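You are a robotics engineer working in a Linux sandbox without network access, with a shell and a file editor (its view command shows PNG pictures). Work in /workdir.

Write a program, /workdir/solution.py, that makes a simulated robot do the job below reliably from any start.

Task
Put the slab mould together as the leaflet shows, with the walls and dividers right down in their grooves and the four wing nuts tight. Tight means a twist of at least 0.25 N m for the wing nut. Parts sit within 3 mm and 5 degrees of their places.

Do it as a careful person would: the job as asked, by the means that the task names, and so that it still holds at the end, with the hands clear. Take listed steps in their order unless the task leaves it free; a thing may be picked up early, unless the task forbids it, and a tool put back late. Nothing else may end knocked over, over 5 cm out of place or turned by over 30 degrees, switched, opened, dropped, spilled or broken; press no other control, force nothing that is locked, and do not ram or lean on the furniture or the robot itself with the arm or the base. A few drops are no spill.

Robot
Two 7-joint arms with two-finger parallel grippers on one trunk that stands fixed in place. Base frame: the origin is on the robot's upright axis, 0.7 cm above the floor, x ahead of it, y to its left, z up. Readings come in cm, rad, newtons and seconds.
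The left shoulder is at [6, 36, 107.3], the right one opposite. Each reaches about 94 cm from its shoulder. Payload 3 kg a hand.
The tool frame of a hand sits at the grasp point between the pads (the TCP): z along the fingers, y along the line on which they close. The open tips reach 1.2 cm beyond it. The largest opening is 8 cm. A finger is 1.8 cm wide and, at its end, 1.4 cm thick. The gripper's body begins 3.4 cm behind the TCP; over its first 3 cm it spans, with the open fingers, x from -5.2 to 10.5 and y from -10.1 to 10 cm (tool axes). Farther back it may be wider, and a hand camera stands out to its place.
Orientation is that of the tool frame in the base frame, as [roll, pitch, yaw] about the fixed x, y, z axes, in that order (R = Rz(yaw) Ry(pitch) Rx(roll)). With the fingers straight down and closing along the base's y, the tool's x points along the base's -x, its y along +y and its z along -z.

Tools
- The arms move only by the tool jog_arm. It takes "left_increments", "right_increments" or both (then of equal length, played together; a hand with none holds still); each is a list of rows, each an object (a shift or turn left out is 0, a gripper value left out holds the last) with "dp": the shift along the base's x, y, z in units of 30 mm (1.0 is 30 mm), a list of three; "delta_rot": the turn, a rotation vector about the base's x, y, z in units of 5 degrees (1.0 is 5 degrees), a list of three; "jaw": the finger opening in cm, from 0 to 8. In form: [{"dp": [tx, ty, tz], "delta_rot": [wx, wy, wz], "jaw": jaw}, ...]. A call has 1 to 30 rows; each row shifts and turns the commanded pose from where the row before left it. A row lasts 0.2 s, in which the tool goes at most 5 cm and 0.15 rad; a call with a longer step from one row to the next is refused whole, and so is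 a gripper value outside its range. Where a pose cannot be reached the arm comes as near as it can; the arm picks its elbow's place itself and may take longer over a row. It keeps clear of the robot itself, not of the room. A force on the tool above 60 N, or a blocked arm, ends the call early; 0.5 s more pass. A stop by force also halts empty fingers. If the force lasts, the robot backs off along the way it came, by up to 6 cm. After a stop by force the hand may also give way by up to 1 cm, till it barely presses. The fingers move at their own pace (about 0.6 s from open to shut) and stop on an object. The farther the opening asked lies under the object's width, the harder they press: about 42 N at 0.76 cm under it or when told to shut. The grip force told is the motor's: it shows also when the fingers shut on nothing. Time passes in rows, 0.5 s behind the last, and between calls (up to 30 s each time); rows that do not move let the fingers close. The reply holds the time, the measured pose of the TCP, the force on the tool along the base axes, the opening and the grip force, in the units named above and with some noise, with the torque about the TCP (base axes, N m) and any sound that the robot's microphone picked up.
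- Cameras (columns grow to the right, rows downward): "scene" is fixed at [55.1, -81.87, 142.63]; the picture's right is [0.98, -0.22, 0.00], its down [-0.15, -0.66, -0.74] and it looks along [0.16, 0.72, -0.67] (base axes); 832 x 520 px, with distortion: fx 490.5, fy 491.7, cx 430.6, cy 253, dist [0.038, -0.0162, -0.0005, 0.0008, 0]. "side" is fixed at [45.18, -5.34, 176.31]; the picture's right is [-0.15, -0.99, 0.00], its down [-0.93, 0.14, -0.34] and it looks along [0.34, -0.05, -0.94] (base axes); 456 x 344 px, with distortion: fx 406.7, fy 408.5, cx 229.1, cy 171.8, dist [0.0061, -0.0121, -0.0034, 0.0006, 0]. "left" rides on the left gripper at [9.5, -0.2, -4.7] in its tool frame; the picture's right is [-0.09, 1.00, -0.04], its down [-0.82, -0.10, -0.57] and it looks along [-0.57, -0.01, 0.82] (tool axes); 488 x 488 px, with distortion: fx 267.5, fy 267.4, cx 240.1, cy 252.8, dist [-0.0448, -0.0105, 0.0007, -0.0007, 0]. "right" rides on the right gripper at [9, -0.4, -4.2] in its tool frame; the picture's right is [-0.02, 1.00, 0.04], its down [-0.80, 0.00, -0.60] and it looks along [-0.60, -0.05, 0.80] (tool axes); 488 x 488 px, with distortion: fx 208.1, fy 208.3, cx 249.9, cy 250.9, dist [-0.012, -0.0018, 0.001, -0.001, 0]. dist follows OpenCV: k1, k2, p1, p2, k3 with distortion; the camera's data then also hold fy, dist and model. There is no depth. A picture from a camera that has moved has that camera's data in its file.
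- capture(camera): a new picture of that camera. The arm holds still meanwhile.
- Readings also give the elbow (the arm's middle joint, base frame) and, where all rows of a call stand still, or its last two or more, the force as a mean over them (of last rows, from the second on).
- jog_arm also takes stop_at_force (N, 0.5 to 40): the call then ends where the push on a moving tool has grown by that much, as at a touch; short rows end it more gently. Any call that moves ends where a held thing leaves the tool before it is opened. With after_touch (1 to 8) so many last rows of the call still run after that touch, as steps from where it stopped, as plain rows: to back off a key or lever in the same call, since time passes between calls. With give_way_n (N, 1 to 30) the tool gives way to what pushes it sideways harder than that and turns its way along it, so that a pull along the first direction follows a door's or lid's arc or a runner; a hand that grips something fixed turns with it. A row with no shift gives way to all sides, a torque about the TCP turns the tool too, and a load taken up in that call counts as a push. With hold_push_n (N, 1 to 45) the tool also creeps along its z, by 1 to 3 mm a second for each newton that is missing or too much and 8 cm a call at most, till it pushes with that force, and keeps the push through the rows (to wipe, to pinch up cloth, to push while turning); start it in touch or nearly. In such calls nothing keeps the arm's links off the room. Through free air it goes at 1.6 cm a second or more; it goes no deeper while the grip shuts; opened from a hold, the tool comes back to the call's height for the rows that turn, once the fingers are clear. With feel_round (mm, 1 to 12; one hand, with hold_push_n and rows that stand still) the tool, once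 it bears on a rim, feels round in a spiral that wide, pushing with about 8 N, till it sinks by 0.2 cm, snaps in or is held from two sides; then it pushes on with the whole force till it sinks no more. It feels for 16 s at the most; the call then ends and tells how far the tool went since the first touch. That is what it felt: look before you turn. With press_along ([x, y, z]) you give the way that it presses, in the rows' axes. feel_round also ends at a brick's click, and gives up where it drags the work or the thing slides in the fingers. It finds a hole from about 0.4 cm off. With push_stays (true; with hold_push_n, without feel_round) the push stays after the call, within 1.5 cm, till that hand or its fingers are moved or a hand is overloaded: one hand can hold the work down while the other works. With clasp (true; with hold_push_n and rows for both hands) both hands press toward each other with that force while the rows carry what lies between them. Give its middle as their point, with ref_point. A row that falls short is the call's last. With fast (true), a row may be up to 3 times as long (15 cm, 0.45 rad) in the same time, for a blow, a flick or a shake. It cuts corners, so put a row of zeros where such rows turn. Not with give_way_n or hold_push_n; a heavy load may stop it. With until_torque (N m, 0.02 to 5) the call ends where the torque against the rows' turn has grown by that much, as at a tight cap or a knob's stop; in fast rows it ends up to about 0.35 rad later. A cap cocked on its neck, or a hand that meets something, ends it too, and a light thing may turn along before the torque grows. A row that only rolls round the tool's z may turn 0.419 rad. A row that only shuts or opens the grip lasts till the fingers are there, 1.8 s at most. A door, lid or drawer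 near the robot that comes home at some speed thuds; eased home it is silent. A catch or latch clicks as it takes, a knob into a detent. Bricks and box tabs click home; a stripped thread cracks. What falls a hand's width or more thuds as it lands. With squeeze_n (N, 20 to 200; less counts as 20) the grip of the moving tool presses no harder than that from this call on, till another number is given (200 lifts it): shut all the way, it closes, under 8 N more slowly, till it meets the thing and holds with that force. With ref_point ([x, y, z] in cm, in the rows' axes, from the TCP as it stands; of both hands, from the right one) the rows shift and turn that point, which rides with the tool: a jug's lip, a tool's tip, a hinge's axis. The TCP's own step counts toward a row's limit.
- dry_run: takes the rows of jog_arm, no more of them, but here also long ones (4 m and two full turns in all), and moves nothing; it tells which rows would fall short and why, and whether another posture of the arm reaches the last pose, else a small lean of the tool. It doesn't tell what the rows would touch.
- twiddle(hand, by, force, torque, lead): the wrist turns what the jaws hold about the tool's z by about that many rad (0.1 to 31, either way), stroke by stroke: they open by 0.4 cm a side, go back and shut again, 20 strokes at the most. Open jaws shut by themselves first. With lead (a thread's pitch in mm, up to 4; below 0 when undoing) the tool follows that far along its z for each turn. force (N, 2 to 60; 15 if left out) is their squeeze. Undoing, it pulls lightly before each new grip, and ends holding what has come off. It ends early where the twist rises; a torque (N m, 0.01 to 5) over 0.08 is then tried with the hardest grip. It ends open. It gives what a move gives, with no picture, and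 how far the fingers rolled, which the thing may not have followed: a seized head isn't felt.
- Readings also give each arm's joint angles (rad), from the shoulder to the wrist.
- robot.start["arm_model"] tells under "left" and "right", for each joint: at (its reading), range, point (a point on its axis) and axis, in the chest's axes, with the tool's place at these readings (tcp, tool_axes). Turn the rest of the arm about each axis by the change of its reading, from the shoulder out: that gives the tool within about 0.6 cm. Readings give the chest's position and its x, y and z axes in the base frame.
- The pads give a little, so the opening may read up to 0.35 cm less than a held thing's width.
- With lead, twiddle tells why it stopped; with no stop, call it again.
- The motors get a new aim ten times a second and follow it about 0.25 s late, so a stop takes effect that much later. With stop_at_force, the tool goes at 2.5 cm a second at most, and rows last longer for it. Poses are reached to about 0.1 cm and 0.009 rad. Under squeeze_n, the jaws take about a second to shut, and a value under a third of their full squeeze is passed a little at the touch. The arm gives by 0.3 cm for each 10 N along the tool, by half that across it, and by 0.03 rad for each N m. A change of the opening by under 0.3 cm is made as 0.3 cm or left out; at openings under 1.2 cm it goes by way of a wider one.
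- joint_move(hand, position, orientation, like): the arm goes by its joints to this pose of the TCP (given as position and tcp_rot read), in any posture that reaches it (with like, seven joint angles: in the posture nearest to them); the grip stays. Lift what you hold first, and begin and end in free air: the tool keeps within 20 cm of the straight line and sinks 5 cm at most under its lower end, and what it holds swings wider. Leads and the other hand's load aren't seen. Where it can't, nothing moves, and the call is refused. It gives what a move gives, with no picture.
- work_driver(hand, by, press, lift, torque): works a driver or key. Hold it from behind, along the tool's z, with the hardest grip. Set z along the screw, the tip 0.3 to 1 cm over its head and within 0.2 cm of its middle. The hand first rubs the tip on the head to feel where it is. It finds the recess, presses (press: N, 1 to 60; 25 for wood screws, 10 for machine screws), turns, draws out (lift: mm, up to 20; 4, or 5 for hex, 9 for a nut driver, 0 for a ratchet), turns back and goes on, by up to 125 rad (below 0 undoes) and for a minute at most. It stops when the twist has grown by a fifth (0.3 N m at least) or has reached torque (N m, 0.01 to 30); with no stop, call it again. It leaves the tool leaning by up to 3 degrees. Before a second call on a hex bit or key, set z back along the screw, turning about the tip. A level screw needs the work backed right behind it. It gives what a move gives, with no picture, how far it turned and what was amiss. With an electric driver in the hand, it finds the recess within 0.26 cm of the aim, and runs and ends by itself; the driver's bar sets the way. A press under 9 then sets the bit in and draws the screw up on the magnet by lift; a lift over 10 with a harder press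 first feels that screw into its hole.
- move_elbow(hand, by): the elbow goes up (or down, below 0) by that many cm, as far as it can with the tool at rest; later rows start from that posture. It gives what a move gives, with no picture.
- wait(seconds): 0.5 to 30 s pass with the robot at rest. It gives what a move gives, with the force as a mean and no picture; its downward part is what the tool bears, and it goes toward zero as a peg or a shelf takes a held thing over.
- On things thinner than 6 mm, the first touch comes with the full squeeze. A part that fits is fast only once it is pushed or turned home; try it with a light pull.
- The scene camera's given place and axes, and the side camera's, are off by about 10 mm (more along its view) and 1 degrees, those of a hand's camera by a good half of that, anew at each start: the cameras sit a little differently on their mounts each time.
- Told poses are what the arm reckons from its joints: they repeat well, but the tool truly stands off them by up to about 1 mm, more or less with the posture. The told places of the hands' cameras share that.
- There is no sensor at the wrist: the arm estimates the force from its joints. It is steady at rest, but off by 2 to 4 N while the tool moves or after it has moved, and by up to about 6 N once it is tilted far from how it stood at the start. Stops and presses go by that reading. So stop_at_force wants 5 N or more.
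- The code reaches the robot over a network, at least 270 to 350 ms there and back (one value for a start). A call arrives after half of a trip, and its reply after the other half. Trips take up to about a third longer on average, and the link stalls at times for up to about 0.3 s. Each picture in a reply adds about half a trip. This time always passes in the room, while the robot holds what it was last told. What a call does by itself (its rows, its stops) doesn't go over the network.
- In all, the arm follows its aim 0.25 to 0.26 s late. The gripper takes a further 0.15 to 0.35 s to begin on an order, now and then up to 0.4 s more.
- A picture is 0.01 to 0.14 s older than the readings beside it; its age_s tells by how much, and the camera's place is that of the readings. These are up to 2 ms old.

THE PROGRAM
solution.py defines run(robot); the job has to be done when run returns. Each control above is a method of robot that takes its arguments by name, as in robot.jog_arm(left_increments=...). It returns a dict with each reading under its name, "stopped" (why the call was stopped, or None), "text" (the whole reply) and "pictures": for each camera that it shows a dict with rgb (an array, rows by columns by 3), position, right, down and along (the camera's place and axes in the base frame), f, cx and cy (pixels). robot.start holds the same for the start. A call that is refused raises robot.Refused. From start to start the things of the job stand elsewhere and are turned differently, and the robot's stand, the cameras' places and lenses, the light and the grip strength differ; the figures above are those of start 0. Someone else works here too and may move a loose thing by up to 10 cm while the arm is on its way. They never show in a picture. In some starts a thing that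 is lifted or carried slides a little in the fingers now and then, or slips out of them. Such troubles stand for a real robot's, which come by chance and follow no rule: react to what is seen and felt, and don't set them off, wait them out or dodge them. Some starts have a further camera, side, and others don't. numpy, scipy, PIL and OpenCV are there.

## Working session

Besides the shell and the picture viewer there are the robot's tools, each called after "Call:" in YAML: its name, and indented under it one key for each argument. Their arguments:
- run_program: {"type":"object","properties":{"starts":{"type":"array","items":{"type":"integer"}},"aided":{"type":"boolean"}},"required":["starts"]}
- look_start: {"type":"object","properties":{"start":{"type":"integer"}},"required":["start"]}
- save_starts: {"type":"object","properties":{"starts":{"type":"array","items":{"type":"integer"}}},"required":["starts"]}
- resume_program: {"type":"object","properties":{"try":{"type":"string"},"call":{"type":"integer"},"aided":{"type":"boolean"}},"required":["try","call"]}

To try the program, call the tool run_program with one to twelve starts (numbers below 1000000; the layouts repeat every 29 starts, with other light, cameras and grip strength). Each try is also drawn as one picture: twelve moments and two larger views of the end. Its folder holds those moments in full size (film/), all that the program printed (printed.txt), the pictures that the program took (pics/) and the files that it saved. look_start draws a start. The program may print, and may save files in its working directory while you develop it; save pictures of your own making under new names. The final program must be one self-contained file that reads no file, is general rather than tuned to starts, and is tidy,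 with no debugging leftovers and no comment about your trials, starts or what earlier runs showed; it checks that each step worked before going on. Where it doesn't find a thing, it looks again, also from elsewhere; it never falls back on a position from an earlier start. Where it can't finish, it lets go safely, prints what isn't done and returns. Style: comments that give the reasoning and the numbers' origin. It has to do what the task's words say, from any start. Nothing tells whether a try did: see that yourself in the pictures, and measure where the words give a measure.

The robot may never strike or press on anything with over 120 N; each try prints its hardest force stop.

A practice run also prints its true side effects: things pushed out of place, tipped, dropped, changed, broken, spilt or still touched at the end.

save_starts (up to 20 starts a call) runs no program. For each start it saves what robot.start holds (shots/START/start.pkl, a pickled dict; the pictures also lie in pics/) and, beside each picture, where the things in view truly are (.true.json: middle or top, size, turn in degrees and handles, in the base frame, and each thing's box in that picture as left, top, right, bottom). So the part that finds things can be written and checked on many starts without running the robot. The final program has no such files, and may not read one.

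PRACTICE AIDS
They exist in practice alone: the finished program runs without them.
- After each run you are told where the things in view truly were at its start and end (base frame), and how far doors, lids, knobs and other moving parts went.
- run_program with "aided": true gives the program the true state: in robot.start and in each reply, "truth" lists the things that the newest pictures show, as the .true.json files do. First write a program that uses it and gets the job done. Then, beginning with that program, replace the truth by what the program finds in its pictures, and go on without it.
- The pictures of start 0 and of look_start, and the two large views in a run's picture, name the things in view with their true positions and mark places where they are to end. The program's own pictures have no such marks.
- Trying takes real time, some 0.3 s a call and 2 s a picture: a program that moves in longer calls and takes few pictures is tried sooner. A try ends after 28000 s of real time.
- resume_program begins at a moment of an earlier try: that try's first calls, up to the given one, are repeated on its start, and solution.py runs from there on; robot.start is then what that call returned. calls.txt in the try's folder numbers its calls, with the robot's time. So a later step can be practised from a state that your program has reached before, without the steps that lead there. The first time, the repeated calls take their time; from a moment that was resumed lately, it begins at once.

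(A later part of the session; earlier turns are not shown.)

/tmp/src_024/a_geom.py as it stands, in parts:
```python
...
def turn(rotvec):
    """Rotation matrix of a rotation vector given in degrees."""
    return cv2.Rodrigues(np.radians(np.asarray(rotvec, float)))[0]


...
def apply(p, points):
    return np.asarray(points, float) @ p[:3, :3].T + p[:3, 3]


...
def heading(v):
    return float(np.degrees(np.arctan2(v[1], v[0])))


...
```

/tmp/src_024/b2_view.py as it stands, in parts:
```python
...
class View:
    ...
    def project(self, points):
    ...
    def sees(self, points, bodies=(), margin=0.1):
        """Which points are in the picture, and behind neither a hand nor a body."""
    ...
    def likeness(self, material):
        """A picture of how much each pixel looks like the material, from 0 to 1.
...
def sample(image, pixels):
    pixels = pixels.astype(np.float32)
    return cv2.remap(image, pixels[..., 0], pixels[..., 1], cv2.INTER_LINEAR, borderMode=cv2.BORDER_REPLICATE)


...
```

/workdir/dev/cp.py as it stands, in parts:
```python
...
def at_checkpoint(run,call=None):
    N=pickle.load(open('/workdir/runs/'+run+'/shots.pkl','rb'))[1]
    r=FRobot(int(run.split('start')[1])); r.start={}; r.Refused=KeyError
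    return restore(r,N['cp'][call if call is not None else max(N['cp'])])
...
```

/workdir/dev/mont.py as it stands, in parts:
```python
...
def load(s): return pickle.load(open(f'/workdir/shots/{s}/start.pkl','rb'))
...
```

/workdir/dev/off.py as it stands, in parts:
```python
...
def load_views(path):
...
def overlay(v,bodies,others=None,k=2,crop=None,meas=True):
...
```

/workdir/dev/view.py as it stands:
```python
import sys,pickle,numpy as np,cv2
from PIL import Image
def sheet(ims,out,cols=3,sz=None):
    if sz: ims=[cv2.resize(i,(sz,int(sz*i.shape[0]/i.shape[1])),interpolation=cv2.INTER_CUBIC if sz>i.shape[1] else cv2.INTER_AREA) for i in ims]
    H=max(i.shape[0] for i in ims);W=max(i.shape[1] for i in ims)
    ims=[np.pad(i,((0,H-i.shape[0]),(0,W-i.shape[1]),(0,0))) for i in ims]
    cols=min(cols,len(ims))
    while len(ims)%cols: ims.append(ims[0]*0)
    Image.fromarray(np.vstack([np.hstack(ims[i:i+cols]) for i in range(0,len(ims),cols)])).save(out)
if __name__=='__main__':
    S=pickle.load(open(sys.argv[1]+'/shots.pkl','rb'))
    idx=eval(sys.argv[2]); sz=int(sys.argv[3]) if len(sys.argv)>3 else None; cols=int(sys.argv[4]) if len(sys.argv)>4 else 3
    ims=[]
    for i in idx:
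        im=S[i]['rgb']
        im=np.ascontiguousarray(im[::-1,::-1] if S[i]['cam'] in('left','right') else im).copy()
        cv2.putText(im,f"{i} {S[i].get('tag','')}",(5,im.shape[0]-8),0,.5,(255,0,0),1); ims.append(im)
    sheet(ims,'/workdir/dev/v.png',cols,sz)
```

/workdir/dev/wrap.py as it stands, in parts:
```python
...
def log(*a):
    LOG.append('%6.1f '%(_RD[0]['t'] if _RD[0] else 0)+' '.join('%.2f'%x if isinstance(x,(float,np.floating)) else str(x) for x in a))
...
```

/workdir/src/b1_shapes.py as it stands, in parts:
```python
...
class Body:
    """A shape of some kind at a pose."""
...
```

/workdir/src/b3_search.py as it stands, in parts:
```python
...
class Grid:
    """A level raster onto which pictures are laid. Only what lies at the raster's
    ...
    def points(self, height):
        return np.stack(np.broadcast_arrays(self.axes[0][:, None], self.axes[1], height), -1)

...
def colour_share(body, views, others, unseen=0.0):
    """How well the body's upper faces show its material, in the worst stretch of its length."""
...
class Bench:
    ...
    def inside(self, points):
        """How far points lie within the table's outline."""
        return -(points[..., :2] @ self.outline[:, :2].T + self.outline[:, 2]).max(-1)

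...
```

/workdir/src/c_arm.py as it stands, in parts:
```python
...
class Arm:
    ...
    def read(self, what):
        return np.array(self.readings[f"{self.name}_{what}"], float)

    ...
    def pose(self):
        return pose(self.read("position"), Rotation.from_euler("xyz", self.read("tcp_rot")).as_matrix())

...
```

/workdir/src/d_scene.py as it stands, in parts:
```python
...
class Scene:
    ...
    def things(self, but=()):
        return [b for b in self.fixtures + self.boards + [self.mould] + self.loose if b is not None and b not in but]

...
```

```bash
cd /workdir && sed -n 1,290p src/f_job.py
```

```text
# --------------------------------------------------------------------------
# The assembly
# --------------------------------------------------------------------------

# The leaflet's steps in order. Each part's place in the mould as (x, y, z, yaw),
# with the walls' grooves facing inward, and how far it slides down into it.
WALL_TOP = 5.6 - GROOVE_DEPTH
BAR_TOP = WALL_TOP + 1.3
STEPS = (("long wall", [(0, -8.25, WALL_TOP - 2.8, 0), (0, 8.25, WALL_TOP - 2.8, 180)], GROOVE_DEPTH),
         ("short wall", [(11.25, 0, WALL_TOP - 2.8, 90), (-11.25, 0, WALL_TOP - 2.8, -90)], 5.6),
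         ("white divider", [(0, y, 2.45, 0) for y in (-2.617, 2.617)], WALL_TOP),
         ("blue divider", [(x, 0, 2.45, 90) for x in (-3.617, 3.617)], WALL_TOP),
         ("clamp bar", [(x, 0, WALL_TOP + 0.65, 90) for x in (-11.25, 11.25)], STUD_TOP - WALL_TOP),
         ("wing nut", [(x, y, BAR_TOP + 1.05, 0) for x, y in STUDS], STUD_TOP - BAR_TOP))
FREE_STROKES = 9     # of the 13 or so half turns, at 0.1 a turn, from a stud's tip to the bar
FAST, SLOW = 23, 8   # degrees a row, on a free thread and toward the end
WINGS_CLEAR = 4.8    # the wings, 3.6 across, have to pass between the open fingers
TIGHT = 0.45         # N m: the 0.25 asked for, with a margin for the arm's estimate of it
HALF_TURN = pose(rotation=turn(180 * Z))


class Job(Handler):
    def __init__(self, robot):
        super().__init__(robot)
        self.base_in_reach = False
        self.unchecked = []   # nuts on their studs that are not known to be tight

    def slots(self, kind):
        """The places for this kind of part that are still empty, in the mould's frame."""
        places = next(places for name, places, _ in STEPS if name == kind)
        slots = [pose(np.multiply(place[:3], self.shapes[kind].scale), turn(place[3] * Z)) for place in places]
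        return [slot for slot in slots if all(apart(slot, b.pose)[0] > 0.1 for b in self.placed)]

    def travel_in(self, kind):
        return next(depth for name, _, depth in STEPS if name == kind) * self.shapes[kind].scale

    # ---- Bringing the base within reach

    def overreach(self, base):
        """By how much the hardest of the empty places lies beyond easy reach."""
        worst = -np.inf
        for kind, arms, slot in self.duties:
            place, beyond = base @ slot, []
            for arm in arms:
                way = (place[:3, 3] - arm.shoulder)[:2]
                # Gripping a long part off its middle, or leaning along it, gains about 6.
                gain = 0 if kind == "wing nut" else 6 * abs(unit(way) @ place[:2, 0])
                beyond.append(np.linalg.norm(way) - gain - (arm.upper + arm.fore + arm.offset - 3))
            worst = max(worst, min(beyond))
        return worst

    def plan_pull(self):
        """Where to slide the base, and the parts that lie in its way."""
        self.duties = [(kind, self.arms if kind == "wing nut" else
                        {self.nearest_arm(b.centre) for b in self.loose if b.kind == kind} or self.arms, slot)
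                       for kind in KIT for slot in self.slots(kind)]
        start, shape = self.mould.pose, self.shapes["base"]
        rim = shape.points[shape.points[:, 2] < shape.low[2] + 0.01][::2] + 0.4 * Z

        def outline_gap(body, path):
            """Distance, seen from above, from the moving base to a body."""
            points = np.concatenate([apply(inverse(p), body.points) for p in path])
            return (abs(points[:, :2]) - shape.high[:2]).max(1).min()

        options = []
        for back, aside, spin in itertools.product(range(-2, 21), range(-12, 13, 2), range(-20, 21, 5)):
            goal = pose(start[:3, 3] + (-back, aside, 0), turn(spin * Z) @ start[:3, :3])
            # It may jut over the table's edge only so far that pressing a wall in can't tip it.
            jut = -self.bench.inside(apply(goal, np.array([11.25 * X, -11.25 * X, 8.25 * Y, -8.25 * Y]) * shape.scale)).min()
            if jut < 2.5:
                beyond = self.overreach(goal)
                options.append((max(0, beyond + 1) + 4 * max(0, beyond - 0.8) + 0.5 * max(0, jut + 2)
                                + 0.03 * np.hypot(back, aside) + 0.02 * abs(spin), goal))
        best = (np.inf, start, [])
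        for cost, goal in sorted(options, key=lambda o: o[0]):
            if cost >= best[0]:
                break
            path = [between(start, goal, share) for share in np.linspace(0.2, 1, 5)]
            for body in self.boards + [b for b in self.fixtures if b.kind == "leaflet"]:
                cost += 3 * max(0, min(0.7, outline_gap(body, [start])) - outline_gap(body, path))
            blocking = [b for b in self.loose if outline_gap(b, path) < min(0.5, outline_gap(b, [start]) - 0.1)]
            cost += sum({"wing nut": 1.0, "clamp bar": 2.5}.get(b.kind, 8.0) for b in blocking)
            # The hand will need room between the finished mould and the nuts.
            cost += sum(0.03 * max(0, 5 - outline_gap(b, [goal]).clip(0)) ** 2 for b in self.loose if b.kind == "wing nut")
            if cost < best[0]:
                best = (cost, goal, blocking)
        log('pull',start[:2,3],'->',best[1][:2,3],'spin',apart(start,best[1])[1],'cost',best[0],'beyond',self.overreach(best[1]),'inside',self.bench.inside(best[1][:3,3]),[b.kind for b in best[2]]) #D
        return best[1:]

    def pull_base(self):
        """Slide the base nearer by its two front studs, one in each hand."""
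        goal, blocking = self.plan_pull()
        if apart(self.mould.pose, goal)[0] < 2.5 and self.overreach(self.mould.pose) < max(0.5, self.overreach(goal) + 0.5):
            self.base_in_reach = True
            return
        if blocking:
            self.move_aside(blocking[:1], [self.mould.at(between(self.mould.pose, goal, share)) for share in (0.5, 1)])
            return
        left, right = self.arms
        start = self.mould.pose
        self.locate_mould(self.look_at(right, [(self.mould.centre, yaw, 55, 27) for yaw in (0, 70)]))
        if apart(start, self.mould.pose)[0] > 1:
            return
        start = self.mould.pose
        studs = apply(start, np.array([(x, y, STUD_TOP) for x, y in STUDS]) * self.shapes["base"].scale)
        studs = sorted(sorted(studs, key=lambda s: s[0])[:2], key=lambda s: -s[1])
        yaw = heading(studs[1] - studs[0])
        holds = {left: hand_pose(studs[0] - 2.6 * Z, yaw), right: hand_pose(studs[1] - 2.6 * Z, yaw + 180)}
        for arm in (right, left):
            self.travel(arm, shifted(holds[arm], 6 * Z), 2.5)
        for arm in self.arms:
            if arm.lower(6, 0.5) > 0.3:
                raise Trouble("the fingers met something above a stud")
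        for arm in self.arms:
            arm.grip(0.0)
        if all(0.25 < arm.opening < 0.9 for arm in self.arms):
            motions = [between(start, goal, k / 25) @ inverse(start) for k in range(1, 26)]
            rows = {arm.name + "_increments": arm.rows([motion @ arm.aim for motion in motions]) for arm in self.arms}
            # It slides with under 10 N; much more means that it has run into something.
            left.readings.update(self.robot.jog_arm(**rows, stop_at_force=20))
            log('pulled',left.readings['stopped'],[a.read('ft_force') for a in self.arms]) #D
            ends = [arm.pose[:3, 3] for arm in self.arms]
            spin = turn((heading(ends[1] - ends[0]) - yaw) * Z)
            self.mould.pose = pose((np.mean(ends, 0) - spin @ np.mean(studs, 0)) * (1, 1, 0), spin) @ start
        for arm in self.arms:
            arm.aim = arm.pose
            arm.grip(2.5)
        for arm in self.arms:
            arm.lift(6)
        self.park(right)
        self.locate_mould(self.look_at(left, [(self.mould.centre, yaw, 55, 27) for yaw in (-90, -20)]))
        self.base_in_reach = apart(self.mould.pose, goal)[0] < 1.5

    # ---- Walls, dividers and bars

    def vantage(self, arm, goal, highest):
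        """The pose from which the other hand best sees what the holding hand's camera,
        which looks along the load, can't: how the load has slid and tipped in the grip."""
        watcher, depth = arm.other, self.travel_in(arm.load.kind)
        part = arm.load.at(shifted(goal, (depth - 0.5) * Z))
        tools = [shifted(goal, rise * Z) @ inverse(arm.load.pose) for rise in (depth, 0, highest + 1)]
        best, least = None, np.inf
        for yaw, dip in itertools.product(range(0, 360, 15), (22, 36, 50)):
            for distance in (21, 24, 27, 30, 34, 39):
                tool = watcher.watching(part.centre - 1.5 * Z, yaw, dip, distance)
                if (watcher.reaches(tool, 1.5, 30) and all(watcher.room(tool, t) > 4 for t in tools)
                        and self.clearance(watcher, tool, 8) >= 2):
                    points, _, _, gradients = watcher.imagine(tool, tools[0]).edges(part, self.things())
                    levers = leverage(part.pose, points, gradients)[:, [0, 2, 4]]
                    # What counts is the doubt at the part's ends, where a degree is about 0.2 cm.
                    doubt = np.diag(np.linalg.inv(levers.T @ levers + np.eye(3))) @ (1, 1, 0.2 ** 2)
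                    if doubt < least:
                        best, least = tool, doubt
                    break
        if best is None:
            raise Trouble("the other hand finds no place to watch from")
        log('vantage',pp(best),least**.5) #D
        return best

    def measure(self, arm, part):
        """Where a part in or under the hand is, from both hands' cameras. The mould is
        fitted in the same pictures, so that the arms' and cameras' own errors cancel."""
        views = near, far = arm.look(), arm.other.look()
        self.locate_mould([far], [part])
        seen_from_afar = self.mould.pose
        hunt(self.mould, [near], self.loose + [part], (0.1, 0.1, 0.07, 0, 0, 0.2))
        far.told = self.mould.pose @ inverse(seen_from_afar) @ far.told
        refine({self.mould: (0.1, 0.1, 0.05, 0, 0, 0.3)}, views, self.loose + [part], trim=CAMERA_ERROR)
        # Between flat pads a part can only slide and swivel; a large slip has to prove itself.
        fits = []
        for slip, handicap in ((0.1, 0.0), (0.6, 0.06)):
            fit = part.at(part.pose)
            hunt(fit, views, self.things(), (slip, 0.04, slip, 0, 10 * slip, 0))
            refine({fit: (0.2, 0.05, 0.2, 0.02, 1, 0.1)}, views, self.things(), reaches=(3, 2, 2))
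            fits.append((edge_share(fit, views, self.things()) - handicap, fit))
        share, fit = max(fits, key=lambda f: f[0])
        _d=inverse(part.pose)@fit.pose; log('   in hand',_d[:3,3],rotvec_of(_d[:3,:3]),'shares',[round(float(f[0]),2) for f in fits],'arms',self.mould.centre-seen_from_afar[:3,3],'views',[v.index for v in views]); NOTES.setdefault('fits',[]).append(([(v.index,v.trim,v.told) for v in views],part.kind,fit.pose,self.mould.pose,[(b.kind,b.pose) for b in self.placed],part.pose)) #D
        if share < 0.3:
            raise Trouble(f"can't make out the {part.kind}")
        return fit

    def measure_load(self, arm, slot):
        """The load's pose in its slot's frame."""
        self.check_load(arm)
        part = self.measure(arm, arm.load.at(arm.pose @ arm.load.pose))
        slip = inverse(arm.pose @ arm.load.pose) @ part.pose
        arm.load.pose = nudged(arm.load.pose, np.r_[slip[:3, 3] * (1, 0, 1), rotvec_of(slip[:3, :3]) * Y])
        arm.aim = arm.pose
        return inverse(self.mould.pose @ slot) @ part.pose

    def insert(self, arm, slot):
        """Line the load up over its slot, work it in and press it home."""
        kind, depth = arm.load.kind, self.travel_in(arm.load.kind)
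        ends = np.outer((-0.5, 0.5), arm.load.shape.size * X)

        def tool_at(height):
            """The tool's pose that holds the load square and this far above its seat."""
            seat = self.mould.pose @ slot
            return seat @ pose(height * Z) @ inverse(seat @ offset) @ arm.pose

        # Till the mould has been seen again the load stays above its studs.
        over_studs = self.shapes["base"].high[2] + 1.2 - arm.load.at(slot).corners[:, 2].min()
        vantage = self.vantage(arm, self.mould.pose @ slot, over_studs)
        if self.way(arm.other, arm.other.pose, vantage, 8, True):
            self.travel(arm.other, vantage, 8)
        self.carry(arm, shifted(self.mould.pose @ slot, over_studs * Z))
        self.travel(arm.other, vantage, 8)
        for width in (0.15, 0.22, 0.3):
            for _ in range(4):
                offset = self.measure_load(arm, slot)
                log('  hover error',offset[:3,3]-(depth+.6)*Z,rotvec_of(offset[:3,:3])) #D
                if abs(apply(offset, ends) - ends - (depth + 0.6) * Z).max() < 0.3:
                    break
                arm.slide(tool_at(depth + 0.6), 0.5, stop_at_force=10)
            # An end that catches on the rim swivels the part under less force than
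            # the arm can feel, so the cameras check that both ends have entered.
            for sweep in (width, 1.4 * width, 1.4 * width):
                entry = tool_at(depth - 0.2)
                arm.slide(shifted(entry, max(0, arm.aim[2, 3] - entry[2, 3] - 0.4) * Z), 0.3, stop_at_force=20)
                arm.wiggle(entry, self.mould.pose @ slot, sweep, min(0.5, depth - 0.2), stop_at_force=25)
                _f=arm.read('ft_force') #D
                offset = self.measure_load(arm, slot)
                sunk = depth - apply(offset, ends)[:, 2]
                log('  entered',sunk,'off',offset[:2,3],rotvec_of(offset[:3,:3]),_f) #D
                if sunk.min() > 0.3:
                    break
            home = tool_at(0)
            if sunk.min() > 0.3 and self.press_home(arm, home, self.mould.pose @ slot):
                break
            arm.lift(home[2, 3] + depth + 0.8 - arm.aim[2, 3])
        else:
            raise Trouble(f"the {kind} does not go in")
        part = self.measure(arm, self.release(arm).at(self.mould.pose @ slot))
        _d=inverse(self.mould.pose@slot)@part.pose; log('  SEATED',kind,_d[:3,3],rotvec_of(_d[:3,:3])) #D
        error = abs(apply(inverse(self.mould.pose @ slot) @ part.pose, ends) - ends).max()
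        self.loose.append(part)
        # The pictures are good to about 0.15. Where they leave doubt, touch decides:
        # a part can be right down only in its grooves or on its studs.
        if error > 0.8 or (error > 0.25 and not self.pressed_down(part, self.mould.pose @ slot)):
            raise Trouble(f"the {kind} is not in its place")
        self.loose.remove(part)
        self.add_to_mould(kind, slot)

    def pressed_down(self, part, seat):
        """Press on both ends of a part with the shut fingers; tells if they are down."""
        heights = []
        for x in np.array((-1, 1)) * min(part.shape.high[0] - 2.5, 8):   # clear of walls and studs
            top = apply(seat, (x, 0, part.shape.high[2]))
            options = [(arm, hand_pose(top + (tip_depth(lean) - 0.2) * Z, heading(seat[:3, 0]) + yaw, lean), abs(lean))
                       for arm in self.arms for yaw in (0, 180) for lean in (0, -20, 20)]
            arm, tool, _ = min(options, key=lambda o: strain(*o[:2]) + 0.1 * o[2] + 0.01 * sum(apart(o[0].pose, o[1])))
            self.travel(arm, shifted(tool, 4 * Z), 0)
            arm.settle(shifted(tool, 4 * Z))
            arm.lower(3)
            arm.lower(1.8, 0.12, 12)
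            heights.append(arm.pose[2, 3] - tool[2, 3])
            arm.lift(4)
        log('  FELT',part.kind,np.array(heights)) #D
        return max(heights) < 0.22

    def press_home(self, arm, home, seat):
        """Push an entered part down, easing it past whatever stops it on the way
        (the dividers' slots meet at half depth). Returns whether it got right down."""
        for sweep, push in ((0.12, 8), (0.2, 8), (0.28, 12), (0.2, 20)):
            arm.slide(shifted(home, (arm.aim[2, 3] - home[2, 3]) * Z), stop_at_force=20)
            arm.lower(arm.aim[2, 3] - home[2, 3] + 0.7, 0.3, push + 4)
            log('  pressed',arm.pose[2,3]-home[2,3],arm.read('ft_force')) #D
            if arm.pose[2, 3] - home[2, 3] < 0.2:
                return True
            arm.wiggle(arm.aim, seat, sweep, 0, hold_push_n=push)
            arm.aim = arm.pose
            log('  eased',arm.pose[2,3]-home[2,3],arm.read('ft_force')) #D
        return arm.pose[2, 3] - home[2, 3] < 0.2

    def fit_slab(self, kind):
        """Put in one more wall, divider or bar."""
        turns = [pose()] if "wall" in kind else [pose(), HALF_TURN]
        slots = [slot @ half for slot in self.slots(kind) for half in turns]

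        def plans(parts):
            """Each part's best plan for each place, costed with what that leaves to its twin."""
            table = {(part, k): self.plan(part, self.arms, [(0, self.mould.pose @ slot) for slot in slots[k:k + len(turns)]])
                     for part in parts for k in range(0, len(slots), len(turns))}
            log('plans',[(k,p and round(p.cost,1)) for (_,k),p in table.items()]) #D
            return [plan._replace(cost=plan.cost + 0.7 * min([twin.cost if twin else 30 for (other, j), twin in table.items()
                                                              if other is not part and j != k], default=0))
                    for (part, k), plan in table.items() if plan]
```

```bash
cd /workdir && sed -n 290,540p src/f_job.py
```

```text
        def cost_alone(part, limit=np.inf):
            plan = self.plan(part, self.arms, [(0, self.mould.pose @ slot) for slot in slots])
            return plan.cost if plan and plan.cost < limit else np.inf

        parts = self.loose_parts(kind)
        plan = min(plans(parts), key=lambda p: p.cost, default=None)
        part = plan.part if plan else parts[0]
        self.inspect(plan.arm if plan else self.nearest_arm(part.centre), part)
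        if part not in self.loose:
            return
        plan = min((p for p in plans(self.loose_parts(kind)) if p.part is part), key=lambda p: p.cost, default=None)
        if kind != "clamp bar" and part.gap([b for b in self.loose if b is not part and b.kind != "wing nut"], 4) < 3:
            now = cost_alone(part)
            if now > 12 and self.shove(part, lambda: cost_alone(part, now - 2)):
                return
        if plan is None:
            self.regrip(part)
            return
        slot = min(slots, key=lambda s: sum(apart(self.mould.pose @ s, plan.goal)))
        self.pick(plan)
        self.insert(plan.arm, slot)

    def regrip(self, part):
        """Where no one grip suits both the part and its place, put it down on the way.
        The mould's floor, or for a bar the walls' tops, is level and in both hands' reach."""
        height, yaws = (WALL_TOP, (90, 270)) if part.kind == "clamp bar" else (0, (0, 180, 20, 200, -20, 160))
        goals = [self.mould.pose @ pose((x, 0, height * part.shape.scale + part.shape.size[2] / 2), turn(yaw * Z))
                 for x in (0, -1.5, 1.5) for yaw in yaws]
        goals = [(0.1 * rank, goal) for rank, goal in enumerate(goals)
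                 if part.at(shifted(goal, 0.6 * Z)).gap(self.things(but=[part])) > 0.5]
        plan = None if "divider" in part.kind else self.plan(part, self.arms, goals)
        if plan is None:
            self.move_aside([part])
        else:
            self.pick(plan)
            self.set_down(plan.arm, plan.goal)

    def loose_parts(self, kind):
        if self.missing() and not any(b.kind == kind for b in self.loose):
            self.search_table()
        parts = [b for b in self.loose if b.kind == kind]
        if not parts:
            raise Trouble(f"no {kind} is to be seen")
        return parts

    # ---- Wing nuts

    def wound_up(self, arm, at):
        """The hand over a point, rolled so that a half turn ends as far past mid-roll."""
        return hand_pose(at, heading(at - arm.shoulder) + arm.roll_range.mean() + 90)

    def circle(self, arm, at, opening=None):
        """Locate the mould from three sides while hovering at a point, and end wound up.
        Seen in the very posture of the job, the arm's own errors cancel."""
        self.travel(arm, self.wound_up(arm, at) @ HALF_TURN, opening)
        views = [arm.look()]
        for _ in range(2):
            arm.spin(-90)
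            views.append(arm.look())
        self.locate_mould(views)
        return views

    def start_nut(self, arm, slot):
        """Set the held nut on its stud and turn it till the thread holds it."""
        def over_stud(rise):
            """The tool's pose with the nut's foot this far above the stud's tip."""
            centre = (self.mould.pose @ slot)[:3, 3] + (self.travel_in("wing nut") + rise) * Z
            tool = self.wound_up(arm, centre)
            return shifted(tool, centre - apply(tool, arm.load.centre))

        views = self.circle(arm, over_stud(2.5)[:3, 3])
        self.check_load(arm)
        # The bar, which fills these pictures, has play; the stud itself has the last word.
        tip = apply(self.mould.pose, (*slot[:2, 3], self.shapes["base"].high[2]))
        stud = Body("stud", STUD_TIP, pose(tip))
        hunt(stud, views, [], (0.1, 0.1, 0.03, 0, 0, 0))
        refine({stud: (0.2, 0.2, 0.05, 0, 0, 0)}, views, [], trim=ARM_ERROR, reaches=(3, 2, 2))
        log('  stud',stud.centre-tip,edge_share(stud, views, [])) #D
        if edge_share(stud, views, []) > 0.45:
            self.mould.pose = shifted(self.mould.pose, (stud.centre - tip).clip(-0.25, 0.25) * (1, 1, 0))
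        for feel in (0, 0, 3, 5):
            arm.settle(over_stud(0.5))
            arm.lower(1.2, 0.15, 5.0)
            log('  on stud',arm.pose[2,3]-over_stud(0)[2,3],arm.read('ft_force')) #D
            if feel:
                arm.send([{}] * 2, hold_push_n=8, feel_round=feel)
                arm.aim = arm.pose
                log('  felt',arm.pose[:3,3]-over_stud(0)[:3,3],arm.readings['text'][-400:]) #D
            arm.spin(180, hold_push_n=6)
            arm.aim = pressed = arm.pose
            log('  turned',arm.pose[2,3]-over_stud(0)[2,3],arm.read('ft_force'),arm.read('wrist_torque'),arm.opening) #D
            # A nut whose thread has taken holds against a light pull.
            arm.slide(shifted(pressed, 0.6 * Z), 0.1, stop_at_force=12)
            log('  pulled',arm.pose[2,3]-pressed[2,3],arm.read('ft_force'),arm.opening) #D
            self.check_load(arm)
            if arm.pose[2, 3] - pressed[2, 3] < 0.4:
                return
            arm.lift(0.5)
            arm.spin(-180)
        raise Trouble("the nut does not take the thread")

    def nut_hold(self, arm, nut):
        """The pose that holds a nut on its stud by the hub, as near wound up as the wings
        allow, and the turn that is left from there. The fingertips stay 0.45 above the
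        bar, so that the same height serves from the first turn to the last."""
        on_stud = self.mould.pose @ nut.pose
        tool = self.wound_up(arm, on_stud[:3, 3] + (nut.shape.low[2] + 1.2 + 0.45) * Z)
        further = wrapped(2 * (heading(on_stud[:3, 0]) - heading(tool[:3, 0])), about=-60) / 2
        return pose(tool[:3, 3], turn(further * Z) @ tool[:3, :3]), 180 + further

    def let_go_of_nut(self, arm, nut):
        nut.pose = pose(nut.centre, turn(heading((inverse(self.mould.pose) @ arm.pose)[:3, 0]) * Z))
        arm.grip(WINGS_CLEAR)

    def screw(self, arm, nut, speeds, ease=0):
        """From open fingers round the nut, turn it by half turns, one for each of the speeds,
        till it is tight; then undo it by `ease`. Returns the turn and whether it got tight."""
        turned, tight = 0.0, False
        for speed in speeds:
            hold, angle = self.nut_hold(arm, nut)
            arm.spin(arm.posture(arm.aim)[2] - arm.posture(hold)[2])
            arm.settle(hold, 0.15)
            arm.grip(0.0)
            _w=arm.opening #D
            if not 0.9 < arm.opening < 1.8:
                if 0.4 < arm.opening < 0.9:   # a bare stud: the nut has fallen off
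                    self.take_from_mould(nut)
                    self.unchecked.remove(nut)
                arm.grip(WINGS_CLEAR)
                raise Trouble("the fingers missed the nut's hub")
            tight = bool(arm.spin(angle, speed, until_torque=TIGHT))
            turned += arm.posture(hold)[2] - arm.posture(arm.pose)[2]
            log('  stroke',round(turned),'of',round(angle),arm.pose[:3,3]-hold[:3,3],_w,arm.opening,arm.read('ft_force'),arm.read('wrist_torque')) #D
            if tight and ease:
                arm.spin(-min(ease, arm.roll_range[1] - 10 - arm.posture(arm.aim)[2]), SLOW)
            self.let_go_of_nut(arm, nut)
            if tight:
                break
        arm.lift(4)
        return turned, tight

    def fit_nut(self):
        """Take one nut a step further: stand it up, pass it across, or screw it on."""
        def by_hub(grasp):
            return grasp[2, 2] < -0.999 and abs(grasp[0, 0]) > 0.95

        def on_studs(slots):
            return [(0, self.mould.pose @ slot @ pose(1.2 * Z, turn(yaw * Z))) for slot in slots for yaw in (0, 90, 180, 270)]

        def plan_for(nut):
            if nut.pose[2, 2] < 0.9:
                return None
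            # Where no arm reaches both the nut and a stud, it changes hands on a clamp bar.
            bars = [self.mould.pose @ b.pose @ pose((x, 0, (b.shape.size[2] + nut.shape.size[2]) / 2), turn(yaw * Z))
                    for b in self.placed if b.kind == "clamp bar" and nut.centre[2] < self.mould.centre[2] + WALL_TOP
                    for x in (-4, 0, 4) for yaw in (0, 180)]
            bars = [(20 + sum(strain(arm, hand_pose(goal[:3, 3] + 4 * X)) for arm in self.arms)
                     + 0.3 * max(0, 10 - self.bench.inside(goal[:3, 3])), goal) for goal in bars]
            return self.plan(nut, self.arms, on_studs(self.slots("wing nut")) + bars, by_hub)

        nuts = self.loose_parts("wing nut")
        plan = min(filter(None, map(plan_for, nuts)), key=lambda p: p.cost, default=None)
        if plan is None:
            self.move_aside(nuts, useful=plan_for)
            return
        self.inspect(plan.arm, plan.part)
        plan = plan_for(plan.part) if plan.part in self.loose else None
        if plan is None:
            return
        arm = plan.arm
        slot = min(self.slots("wing nut"), key=lambda s: apart(self.mould.pose @ s, plan.goal)[0])
        self.pick(plan)
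        if apart(self.mould.pose @ slot, plan.goal)[0] > 3:
            self.set_down(arm, plan.goal)
            return
        self.park(arm.other)
        self.start_nut(arm, slot)
        arm.load, nut = None, self.add_to_mould("wing nut", slot)
        self.let_go_of_nut(arm, nut)
        self.unchecked.append(nut)
        # A bar juts over the walls, so a nut that is run right down levers the bar's other end
        # up. The first nut stays a little high; the second is run down and eased off again.
        if any(abs(free[0, 3] - slot[0, 3]) < 1 for free in self.slots("wing nut")):
            self.screw(arm, nut, [FAST] * FREE_STROKES)
        else:
            self.screw(arm, nut, [FAST] * FREE_STROKES + [SLOW] * 8, ease=110)

    def tighten(self):
        """Tighten the nut whose turn it is. If it still turned far, parts may have
        settled under it, so all the nuts are tried once more."""
        nut = self.unchecked[0]
        arm = min(self.arms, key=lambda a: strain(a, self.nut_hold(a, nut)[0]) + 0.01 * apart(a.pose, self.mould.pose)[0])
        self.park(arm.other)
        self.circle(arm, self.nut_hold(arm, nut)[0][:3, 3] + 4 * Z, WINGS_CLEAR)
        hold = self.nut_hold(arm, nut)[0]
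        arm.spin(arm.posture(arm.aim)[2] - arm.posture(hold)[2])
        arm.settle(shifted(hold, 4 * Z))
        if arm.lower(4) > 0.3:
            raise Trouble("the fingers met something above a nut")
        turned, tight = self.screw(arm, nut, [SLOW / 2] + [SLOW] * 11)
        log('NUT',nut.centre[:2].round(),arm.name,round(turned),tight) #D
        if not tight:
            raise Trouble("a nut turns without getting tight")
        self.unchecked.remove(nut)
        if turned > 45:   # the pads alone slip by up to 25 degrees before they meet the wings
            self.unchecked += [b for b in self.placed if b.kind == "wing nut" and b not in self.unchecked]

    # ---- The whole job

    def recover(self):
        """After trouble: put down what is still held and rise clear."""
        for arm in self.arms:
            arm.aim = arm.pose
            if arm.load and arm.opening < max(0.12, arm.load_width - 0.5):
                arm.load = None
            if arm.load:
                self.park(arm.other)
                self.set_down(arm, arm.load_origin)

    def persist(self, step, done, tries):
        """Repeat a step till it is done, recovering from trouble on the way."""
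        for _ in range(tries):
            if done():
                return
            try:
                checkpoint(self,getattr(step,'__name__',getattr(step,'args',''))) #D
                self.recover()
                step()
            except (Trouble, self.robot.Refused) as trouble:
                print("Trying again:", trouble)
                log('TROUBLE',trouble); self.troubles=getattr(self,'troubles',0)+1 #D
                if self.troubles>MAX_TROUBLES: raise RuntimeError('too many troubles') #D
        if not done():
            raise Trouble("gave up after repeated tries")

    def nut_step(self):
        return self.fit_nut() if self.slots("wing nut") else self.tighten()

    def assemble(self):
        self.persist(self.survey, lambda: self.surveyed, 3)
        self.persist(self.pull_base, lambda: self.base_in_reach, 10)
        for kind, _, _ in STEPS[:-1]:
            self.persist(functools.partial(self.fit_slab, kind), lambda: not self.slots(kind), 14)
        self.persist(self.nut_step, lambda: not self.slots("wing nut") and not self.unchecked, 60)
```

```bash
cd /workdir && cat dev/cp.py dev/at.py dev/x6.py; grep -n -B4 -A3 "there 0\.[0-3]" runs/025_start124/log.txt runs/025_start130/log.txt | cut -c1-220; grep -h "there " runs/02[45]_*/log.txt | awk '{print $3}' | sort -n | uniq -c | head -40 | tr '\n' ';'
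```

```text
"""J=at_checkpoint(run,call): the program's state offline"""
exec(open('/workdir/dev/off.py').read())
import zlib,pickle as _pickle
w=open('/workdir/dev/wrap.py').read(); exec(w[w.index('def enc'):w.index('def checkpoint')]); exec(w[w.index('def restore'):])
checkpoint=lambda *a:0
def at_checkpoint(run,call=None):
    N=pickle.load(open('/workdir/runs/'+run+'/shots.pkl','rb'))[1]
    r=FRobot(int(run.split('start')[1])); r.start={}; r.Refused=KeyError
    return restore(r,N['cp'][call if call is not None else max(N['cp'])])
def draw(J,extra=(),k=7,c=None):
    im=np.full((560,760,3),255,'uint8'); c=J.mould.centre[:2] if c is None else c
    px=lambda P:np.int32((c-np.asarray(P)[...,:2])[...,::-1]*k+(380,280))
    for b in J.things()+list(extra):
        for so in b.shape.solids: cv2.polylines(im,[cv2.convexHull(px(apply(b.pose,so)))],1,(255,0,0) if b in extra else (0,0,0))
    return im
# at.py run:t run:t ...  -> last picture before time t
exec(open('/workdir/dev/off.py').read())
ims=[]
for a in sys.argv[1:]:
    r,t=a.split(':'); S=pickle.load(open(f'/workdir/runs/{r}/shots.pkl','rb'))[0]
    i=max(i for i,p in enumerate(S) if p['t']<=float(t)); im=np.ascontiguousarray(cv2.imdecode(S[i]['png'],1)[::-1,::-1])
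    cv2.putText(im,f"{r} #{i} {S[i]['t']}",(5,480),0,.5,(255,0,0),1); ims.append(im)
sheet(ims,'/workdir/dev/v.png',3)
def experiment(J):
    J.survey(); checkpoint(J,'surveyed')
    rnd=np.random.default_rng(int(J.mould.centre[0]*1000))
    for kind in ('long wall','white divider','short wall','blue divider'):
      try:
        slots=[(0,J.mould.pose@s@h) for s in J.slots(kind) for h in (pose(),HALF_TURN)]
        plans=[J.plan(p,J.arms,[(0,shifted(p.pose,10*Z))]) for p in J.loose if p.kind==kind]
        plans=[p for p in plans if p]
        if not plans: continue
        plan=plans[rnd.integers(len(plans))]; arm=plan.arm; part=plan.part
        J.inspect(arm,part)
        if part not in J.loose: continue
        plan=J.plan(part,J.arms,[(0,shifted(part.pose,10*Z))]); J.pick(plan)
        goal=shifted(arm.pose,(J.mould.centre-(12,0,0)-arm.pose[:3,3])*(1,1,0)+10*Z)
        path=J.way(arm,arm.pose,goal); arm.aim=arm.pose
        k=rnd.integers(2,7); rows=arm.rows(path[:k+2]); rows[k]['jaw']=arm.opening+1.2
        arm.send(rows); arm.aim=arm.pose; arm.load=None; arm.grip(8)
        log('DROP',kind,k,pp(arm.pose),arm.pose[:3,3]-(part.pose@plan.grasp)[:3,3]); arm.lift(4)
        checkpoint(J,'dropped'); rec=dict(kind=kind,cp=CALLS[0],origin=part.pose)
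        def sights(c,yaw):
            yaw=wrapped(2*yaw)/2
            return [(c,yaw+arm.side*way,dip,12+.45*part.shape.size[0]) for way,dip in ((0,62),(-90,92),(-90,66))]
        v=J.look_at(arm,[(part.centre,0,75,30)])
        truth=J.robot.capture(camera=arm.name).get('truth',[])
        rec['truth']=truth
        v+=J.look_at(arm,sights(part.centre,heading(part.pose[:3,0]))); rec['first']=[x.index for x in v]
        name={'long wall':'long m','short wall':'short m','white divider':'long w','blue divider':'short b'}[kind]
        c=[t for t in truth if t['name'].startswith(name) and all(np.linalg.norm(b.centre-t['centre'])>1 for b in J.loose)]
        log('TRUE',[(t['centre'],t['yaw'],t['tilt'],t['foot_top_z']) for t in c],J.bench.height)
        if c: rec['second']=[x.index for x in J.look_at(arm,sights(np.array(c[0]['centre']),heading(part.pose[:3,0])))]
        NOTES.setdefault('drops',[]).append(rec)
        J.update(v); J.park(arm)
      except Trouble as e: log('TROUBLE',e); arm.load=None; arm.aim=arm.pose; arm.lift(5)
runs/025_start124/log.txt-61- 389.9   found long wall None
runs/025_start124/log.txt-62- 389.9   found white divider None
runs/025_start124/log.txt-63- 389.9 slab fit [-0.01 -0.02  0.07] 0.80
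runs/025_start124/log.txt-64- 389.9 pick right blue divider [ 76.  -25.6  79. ] y-3 tilt0 off [-1.32 -0.    2.03] open 1.78 cost 3.25
runs/025_start124/log.txt:65: 400.0   there 0.14 opening 1.79
runs/025_start124/log.txt-66- 400.0 TROUBLE the blue divider has moved
--
runs/025_start130/log.txt-51- 365.6   found short wall (array([81.1 , 32.27, 77.54]), -175, array([0., 0., 1.]))
runs/025_start130/log.txt-52- 388.9 update [('long wa', 9.0), ('short w', 9.0), ('white d', 0.88), ('blue di', 1.0), ('blue di', 0.98), ('clamp b', 1.0), ('clamp b', 1.0), ('wing nu', 9.0), ('wing nu', 9.0), ('wing nu', 
runs/025_start130/log.txt-53- 388.9 slab fit [-0.02  0.08  0.28] 0.65
runs/025_start130/log.txt-54- 388.9 pick right blue divider [ 77.4 -29.7  79.5] y-3 tilt0 off [0.   0.   2.07] open 0.99 cost 5.00
runs/025_start130/log.txt:55: 396.5   there 0.00 opening 1.02
runs/025_start130/log.txt-56- 396.5 TROUBLE the blue divider has moved
      4 0.00;      2 0.14;      1 0.31;      1 0.36;      2 0.38;      2 0.43;      1 0.44;      1 0.53;      1 0.54;      1 0.57;      1 0.62;      1 0.67;      1 0.73;      1 0.75;      5 0.80;      1 0.81;      1 0.82;      1 0.83;      1 0.85;      1 0.86;      2 0.87;      4 0.88;      1 0.90;      2 0.92;      2 0.93;      8 0.94;      1 0.95;      2 0.96;      3 0.98;    249 1.00;
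```

```bash
cd /workdir && python3 dev/at.py 025_start124:400.05 025_start130:396.55 && cat dev/off.py; grep -H "there 0\.[0-5]" runs/02[45]_*/log.txt | cut -c1-100
```

```text
"""offline helpers: load recorded shots into the program's own classes"""
import sys,glob,pickle,time,os
sys.path.insert(0,'/workdir/dev')
from view import sheet
from lay import things
for f in sorted(glob.glob('/workdir/src/*.py')): exec(compile(open(f).read(),f,'exec'))
np.set_printoptions(suppress=True,precision=3,linewidth=200)
class FArm:
    def __init__(s,name): s.name=name; s.mount=np.zeros(6); s.white=np.full(3,.6); s.side=1 if name=='left' else -1
def load_views(path):
    S=pickle.load(open(path+'/shots.pkl','rb'))
    if isinstance(S,tuple): S=S[0]
    arms={n:FArm(n) for n in ('left','right')}; V=[]
    for p in S:
        if p['cam'] not in arms: V.append(None); continue
        if 'png' in p: p['rgb']=cv2.imdecode(p['png'],1)
        hands=gripper(pose(p['tcp'],p['R']),p.get('jaw',8))[:2]
        if 'other' in p: hands+=gripper(*p['other'])
        v=View(p,arms[p['cam']],hands); v.tag=p.get('tag',''); v.pic=p; V.append(v)
    return V,arms
KIND={'slab':'base','long m':'long wall','short m':'short wall','long w':'white divider','short b':'blue divider','clamp':'clamp bar','wing':'wing nut'}
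def kind_of(t): return next((v for k,v in KIND.items() if t['name'].startswith(k)),None)
def overlay(v,bodies,others=None,k=2,crop=None,meas=True):
    im=cv2.resize((v.light**(1/2.2)*255).astype('uint8'),None,fx=k,fy=k,interpolation=cv2.INTER_CUBIC)
    for b in bodies:
        P,u,n,g=v.edges(b,others if others is not None else bodies)
        if not len(P): continue
        d,w=v.offsets(u,n,3)
        for q,dd,ww in zip(u,d,w):
            x,y=np.rint((q+.5)*k-.5).astype(int); im[y:y+1+(k>2),x:x+1+(k>2)]=(0,255,0) if abs(dd)<1 and ww>.2 else (255,0,0)
    if crop:
        c=((v.project(crop[0])+.5)*k).astype(int).clip(crop[1]*k,im.shape[0]-crop[1]*k); im=im[c[1]-crop[1]*k:c[1]+crop[1]*k,c[0]-crop[1]*k:c[0]+crop[1]*k]
    return np.ascontiguousarray(im[::-1,::-1])
NOTES={}
def log(*a): print(' '.join('%.2f'%x if isinstance(x,(float,np.floating)) else str(x) for x in a))
def pp(T): return '%s y%.0f tilt%.0f'%(T[:3,3].round(1),heading(-T[:3,0]),angle_between(T[:3,2],-Z))
class FRobot:
    def __init__(s,n): s.start=pickle.load(open(f'/workdir/shots/{n%29}/start.pkl','rb'))
runs/024_start106/log.txt: 824.1   there 0.43 opening 3.43
runs/024_start107/log.txt: 982.8   there 0.31 opening 0.95
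runs/024_start107/log.txt:1008.6   there 0.00 opening 1.74
runs/024_start107/log.txt:1034.2   there 0.38 opening 1.30
runs/024_start107/log.txt:1123.9   there 0.44 opening 1.78
runs/024_start112/log.txt: 567.2   there 0.53 opening 2.66
runs/024_start112/log.txt: 646.6   there 0.38 opening 2.66
runs/024_start87/log.txt:1220.4   there 0.00 opening 2.78
runs/024_start91/log.txt: 717.9   there 0.43 opening 1.76
runs/024_start91/log.txt: 778.1   there 0.14 opening 1.80
runs/024_start98/log.txt: 644.5   there 0.57 opening 1.74
runs/024_start98/log.txt: 705.0   there 0.36 opening 1.79
runs/024_start98/log.txt: 952.2   there 0.00 opening 3.51
runs/025_start124/log.txt: 400.0   there 0.14 opening 1.79
runs/025_start127/log.txt: 386.9   there 0.54 opening 0.81
runs/025_start130/log.txt: 396.5   there 0.00 opening 1.02
```

View /workdir/dev/v.png

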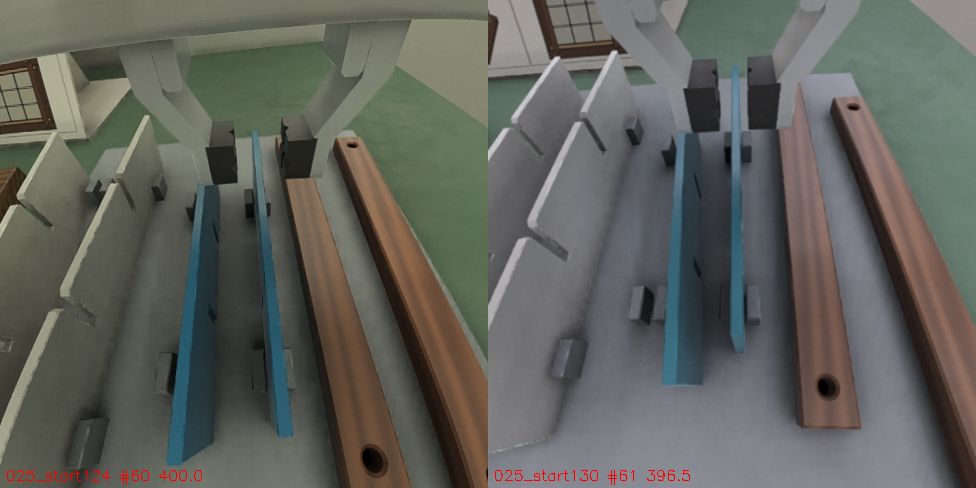

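```bash
cd /workdir && cat > /tmp/t1.py <<'EOF'
exec(open('/workdir/dev/cp.py').read())
ims=[]
for run,i,off,z in (('025_start124',60,(-1.32,0,2.03),79.0),('025_start130',61,(0,0,2.07),79.5)):
    J=at_checkpoint(run); V,arms=load_views('/workdir/runs/'+run)
    for a in J.arms: arms[a.name].mount=a.mount; arms[a.name].white=a.white
    v=V[i]; T=pose(v.pic['tcp'],v.pic['R']); print(T[:3,3],v.arm.white)
    yaw=heading(-T[:3,0]); c=T[:3,3].copy(); c[2]=z-off[2]
    for sg in (1,-1):
        b=Body('blue divider',J.shapes['blue divider'],pose(c+sg*off[0]*turn(yaw*Z)[:,0],turn(yaw*Z)))
        print(colour_share(b,[v],[],9))
        P=apply(b.pose,np.array([(x,0,b.shape.high[2]) for x in np.linspace(-7,7,15)]))
        u=v.project(P); print(v.sees(P).astype(int)); print(sample(v.likeness('blue'),u[None])); 
        col=sample(v.light,u[None])[0]; l=np.log(col/v.arm.white+.01)/2.2; print(l[:,2]-l[:,0],np.exp(l[:,2]))
    ims.append(overlay(v,[b],k=1)); ims.append(np.uint8(np.dstack([v.likeness('blue')]*3)[::-1,::-1].clip(0,1)*255))
sheet(ims,'/workdir/dev/v.png',4)
EOF
python3 /tmp/t1.py
```

```text
[ 75.94 -25.56  81.71] [0.623 0.625 0.438]
0.125
[1 1 1 1 1 1 1 1 1 1 1 1 1 1 1]
[[0.647 0.632 0.623 0.609 0.55  0.526 0.557 0.484 0.062 0.097 0.142 0.304 0.394 0.611 0.587]]
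[0.919 1.    1.014 0.981 0.92  0.888 0.673 0.499 0.323 0.336 0.35  0.398 0.431 0.503 0.507] [0.647 0.632 0.623 0.609 0.55  0.526 0.557 0.609 0.664 0.681 0.714 0.776 0.752 0.752 0.708]
0.2857142857142857
[1 1 1 1 1 1 1 1 1 1 1 1 1 1 1]
[[0.613 0.58  0.52  0.546 0.58  0.125 0.068 0.127 0.189 0.345 0.563 0.706 0.    0.    0.   ]]
[0.977 0.92  0.902 0.76  0.553 0.347 0.324 0.345 0.363 0.413 0.489 0.537 0.058 0.053 0.069] [0.613 0.58  0.52  0.546 0.581 0.671 0.696 0.7   0.755 0.764 0.743 0.748 0.481 0.48  0.467]
[ 77.34 -29.62  82.34] [0.572 0.545 0.562]
0.0625
[1 1 1 1 1 1 1 1 1 1 1 1 1 1 1]
[[0.616 0.632 0.606 0.56  0.54  0.581 0.106 0.059 0.141 0.155 0.156 0.281 0.454 0.643 0.586]]
[0.73  0.743 0.736 0.743 0.739 0.549 0.337 0.32  0.346 0.348 0.348 0.386 0.441 0.512 0.522] [0.616 0.632 0.606 0.56  0.54  0.589 0.721 0.744 0.775 0.802 0.82  0.817 0.806 0.759 0.68 ]
0.0625
[1 1 1 1 1 1 1 1 1 1 1 1 1 1 1]
[[0.616 0.632 0.606 0.56  0.54  0.581 0.106 0.059 0.141 0.155 0.156 0.281 0.454 0.643 0.586]]
[0.73  0.743 0.736 0.743 0.739 0.549 0.337 0.32  0.346 0.348 0.348 0.386 0.441 0.512 0.522] [0.616 0.632 0.606 0.56  0.54  0.589 0.721 0.744 0.775 0.802 0.82  0.817 0.806 0.759 0.68 ]
```

```bash
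cd /workdir && cat > /tmp/t1.py <<'EOF'
exec(open('/workdir/dev/cp.py').read())
for run in sorted(os.path.basename(p) for p in glob.glob('/workdir/runs/02[45]_*')):
    try: N=pickle.load(open('/workdir/runs/'+run+'/shots.pkl','rb'))[1]
    except Exception: continue
    cs=sorted(N['cp']); J=at_checkpoint(run,cs[1] if run.startswith('024') else cs[0]); V,arms=load_views('/workdir/runs/'+run)
    for a in J.arms: arms[a.name].mount=a.mount; arms[a.name].white=a.white
    out={'blue':[],'table':[],'board':[],'white':[]}
    for v in V[14:26]:
        def take(P,key,but=()):
            P=P[v.sees(P,J.things(but),0)]
            if len(P): out[key]+=list(np.log(sample(v.light,v.project(P)[None])[0]/v.arm.white+.01)/2.2)
        for b in J.loose:
            if 'divider' in b.kind: take(apply(b.pose,np.array([(x,0,b.shape.high[2]*np.sign(b.pose[2,2])) for x in np.linspace(-7,7,30)])),b.kind[:-8],[b])
        for b in J.boards: take(apply(b.pose,Grid((0,0),(9,14),1).points(.8).reshape(-1,3)),'board')
        P=J.bench.grid.points(J.bench.height)[::5,::5].reshape(-1,3); take(P[J.bench.inside(P)>2],'table')
    s=run
    for k,l in out.items():
        l=np.array(l); q=(5,25,50) if k=='blue' else (50,90,97)
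        s+=f'  {k} br {np.percentile(l[:,2]-l[:,0],q).round(2)} bg {np.percentile(l[:,2]-l[:,1],q).round(2)}' if k!='white' else ''
    print(s)
EOF
python3 /tmp/t1.py
```

```text
Traceback (most recent call last):
  File "/tmp/t1.py", line 19, in <module>
    s+=f'  {k} br {np.percentile(l[:,2]-l[:,0],q).round(2)} bg {np.percentile(l[:,2]-l[:,1],q).round(2)}' if k!='white' else ''
                                 ~^^^^^
IndexError: too many indices for array: array is 1-dimensional, but 2 were indexed
```

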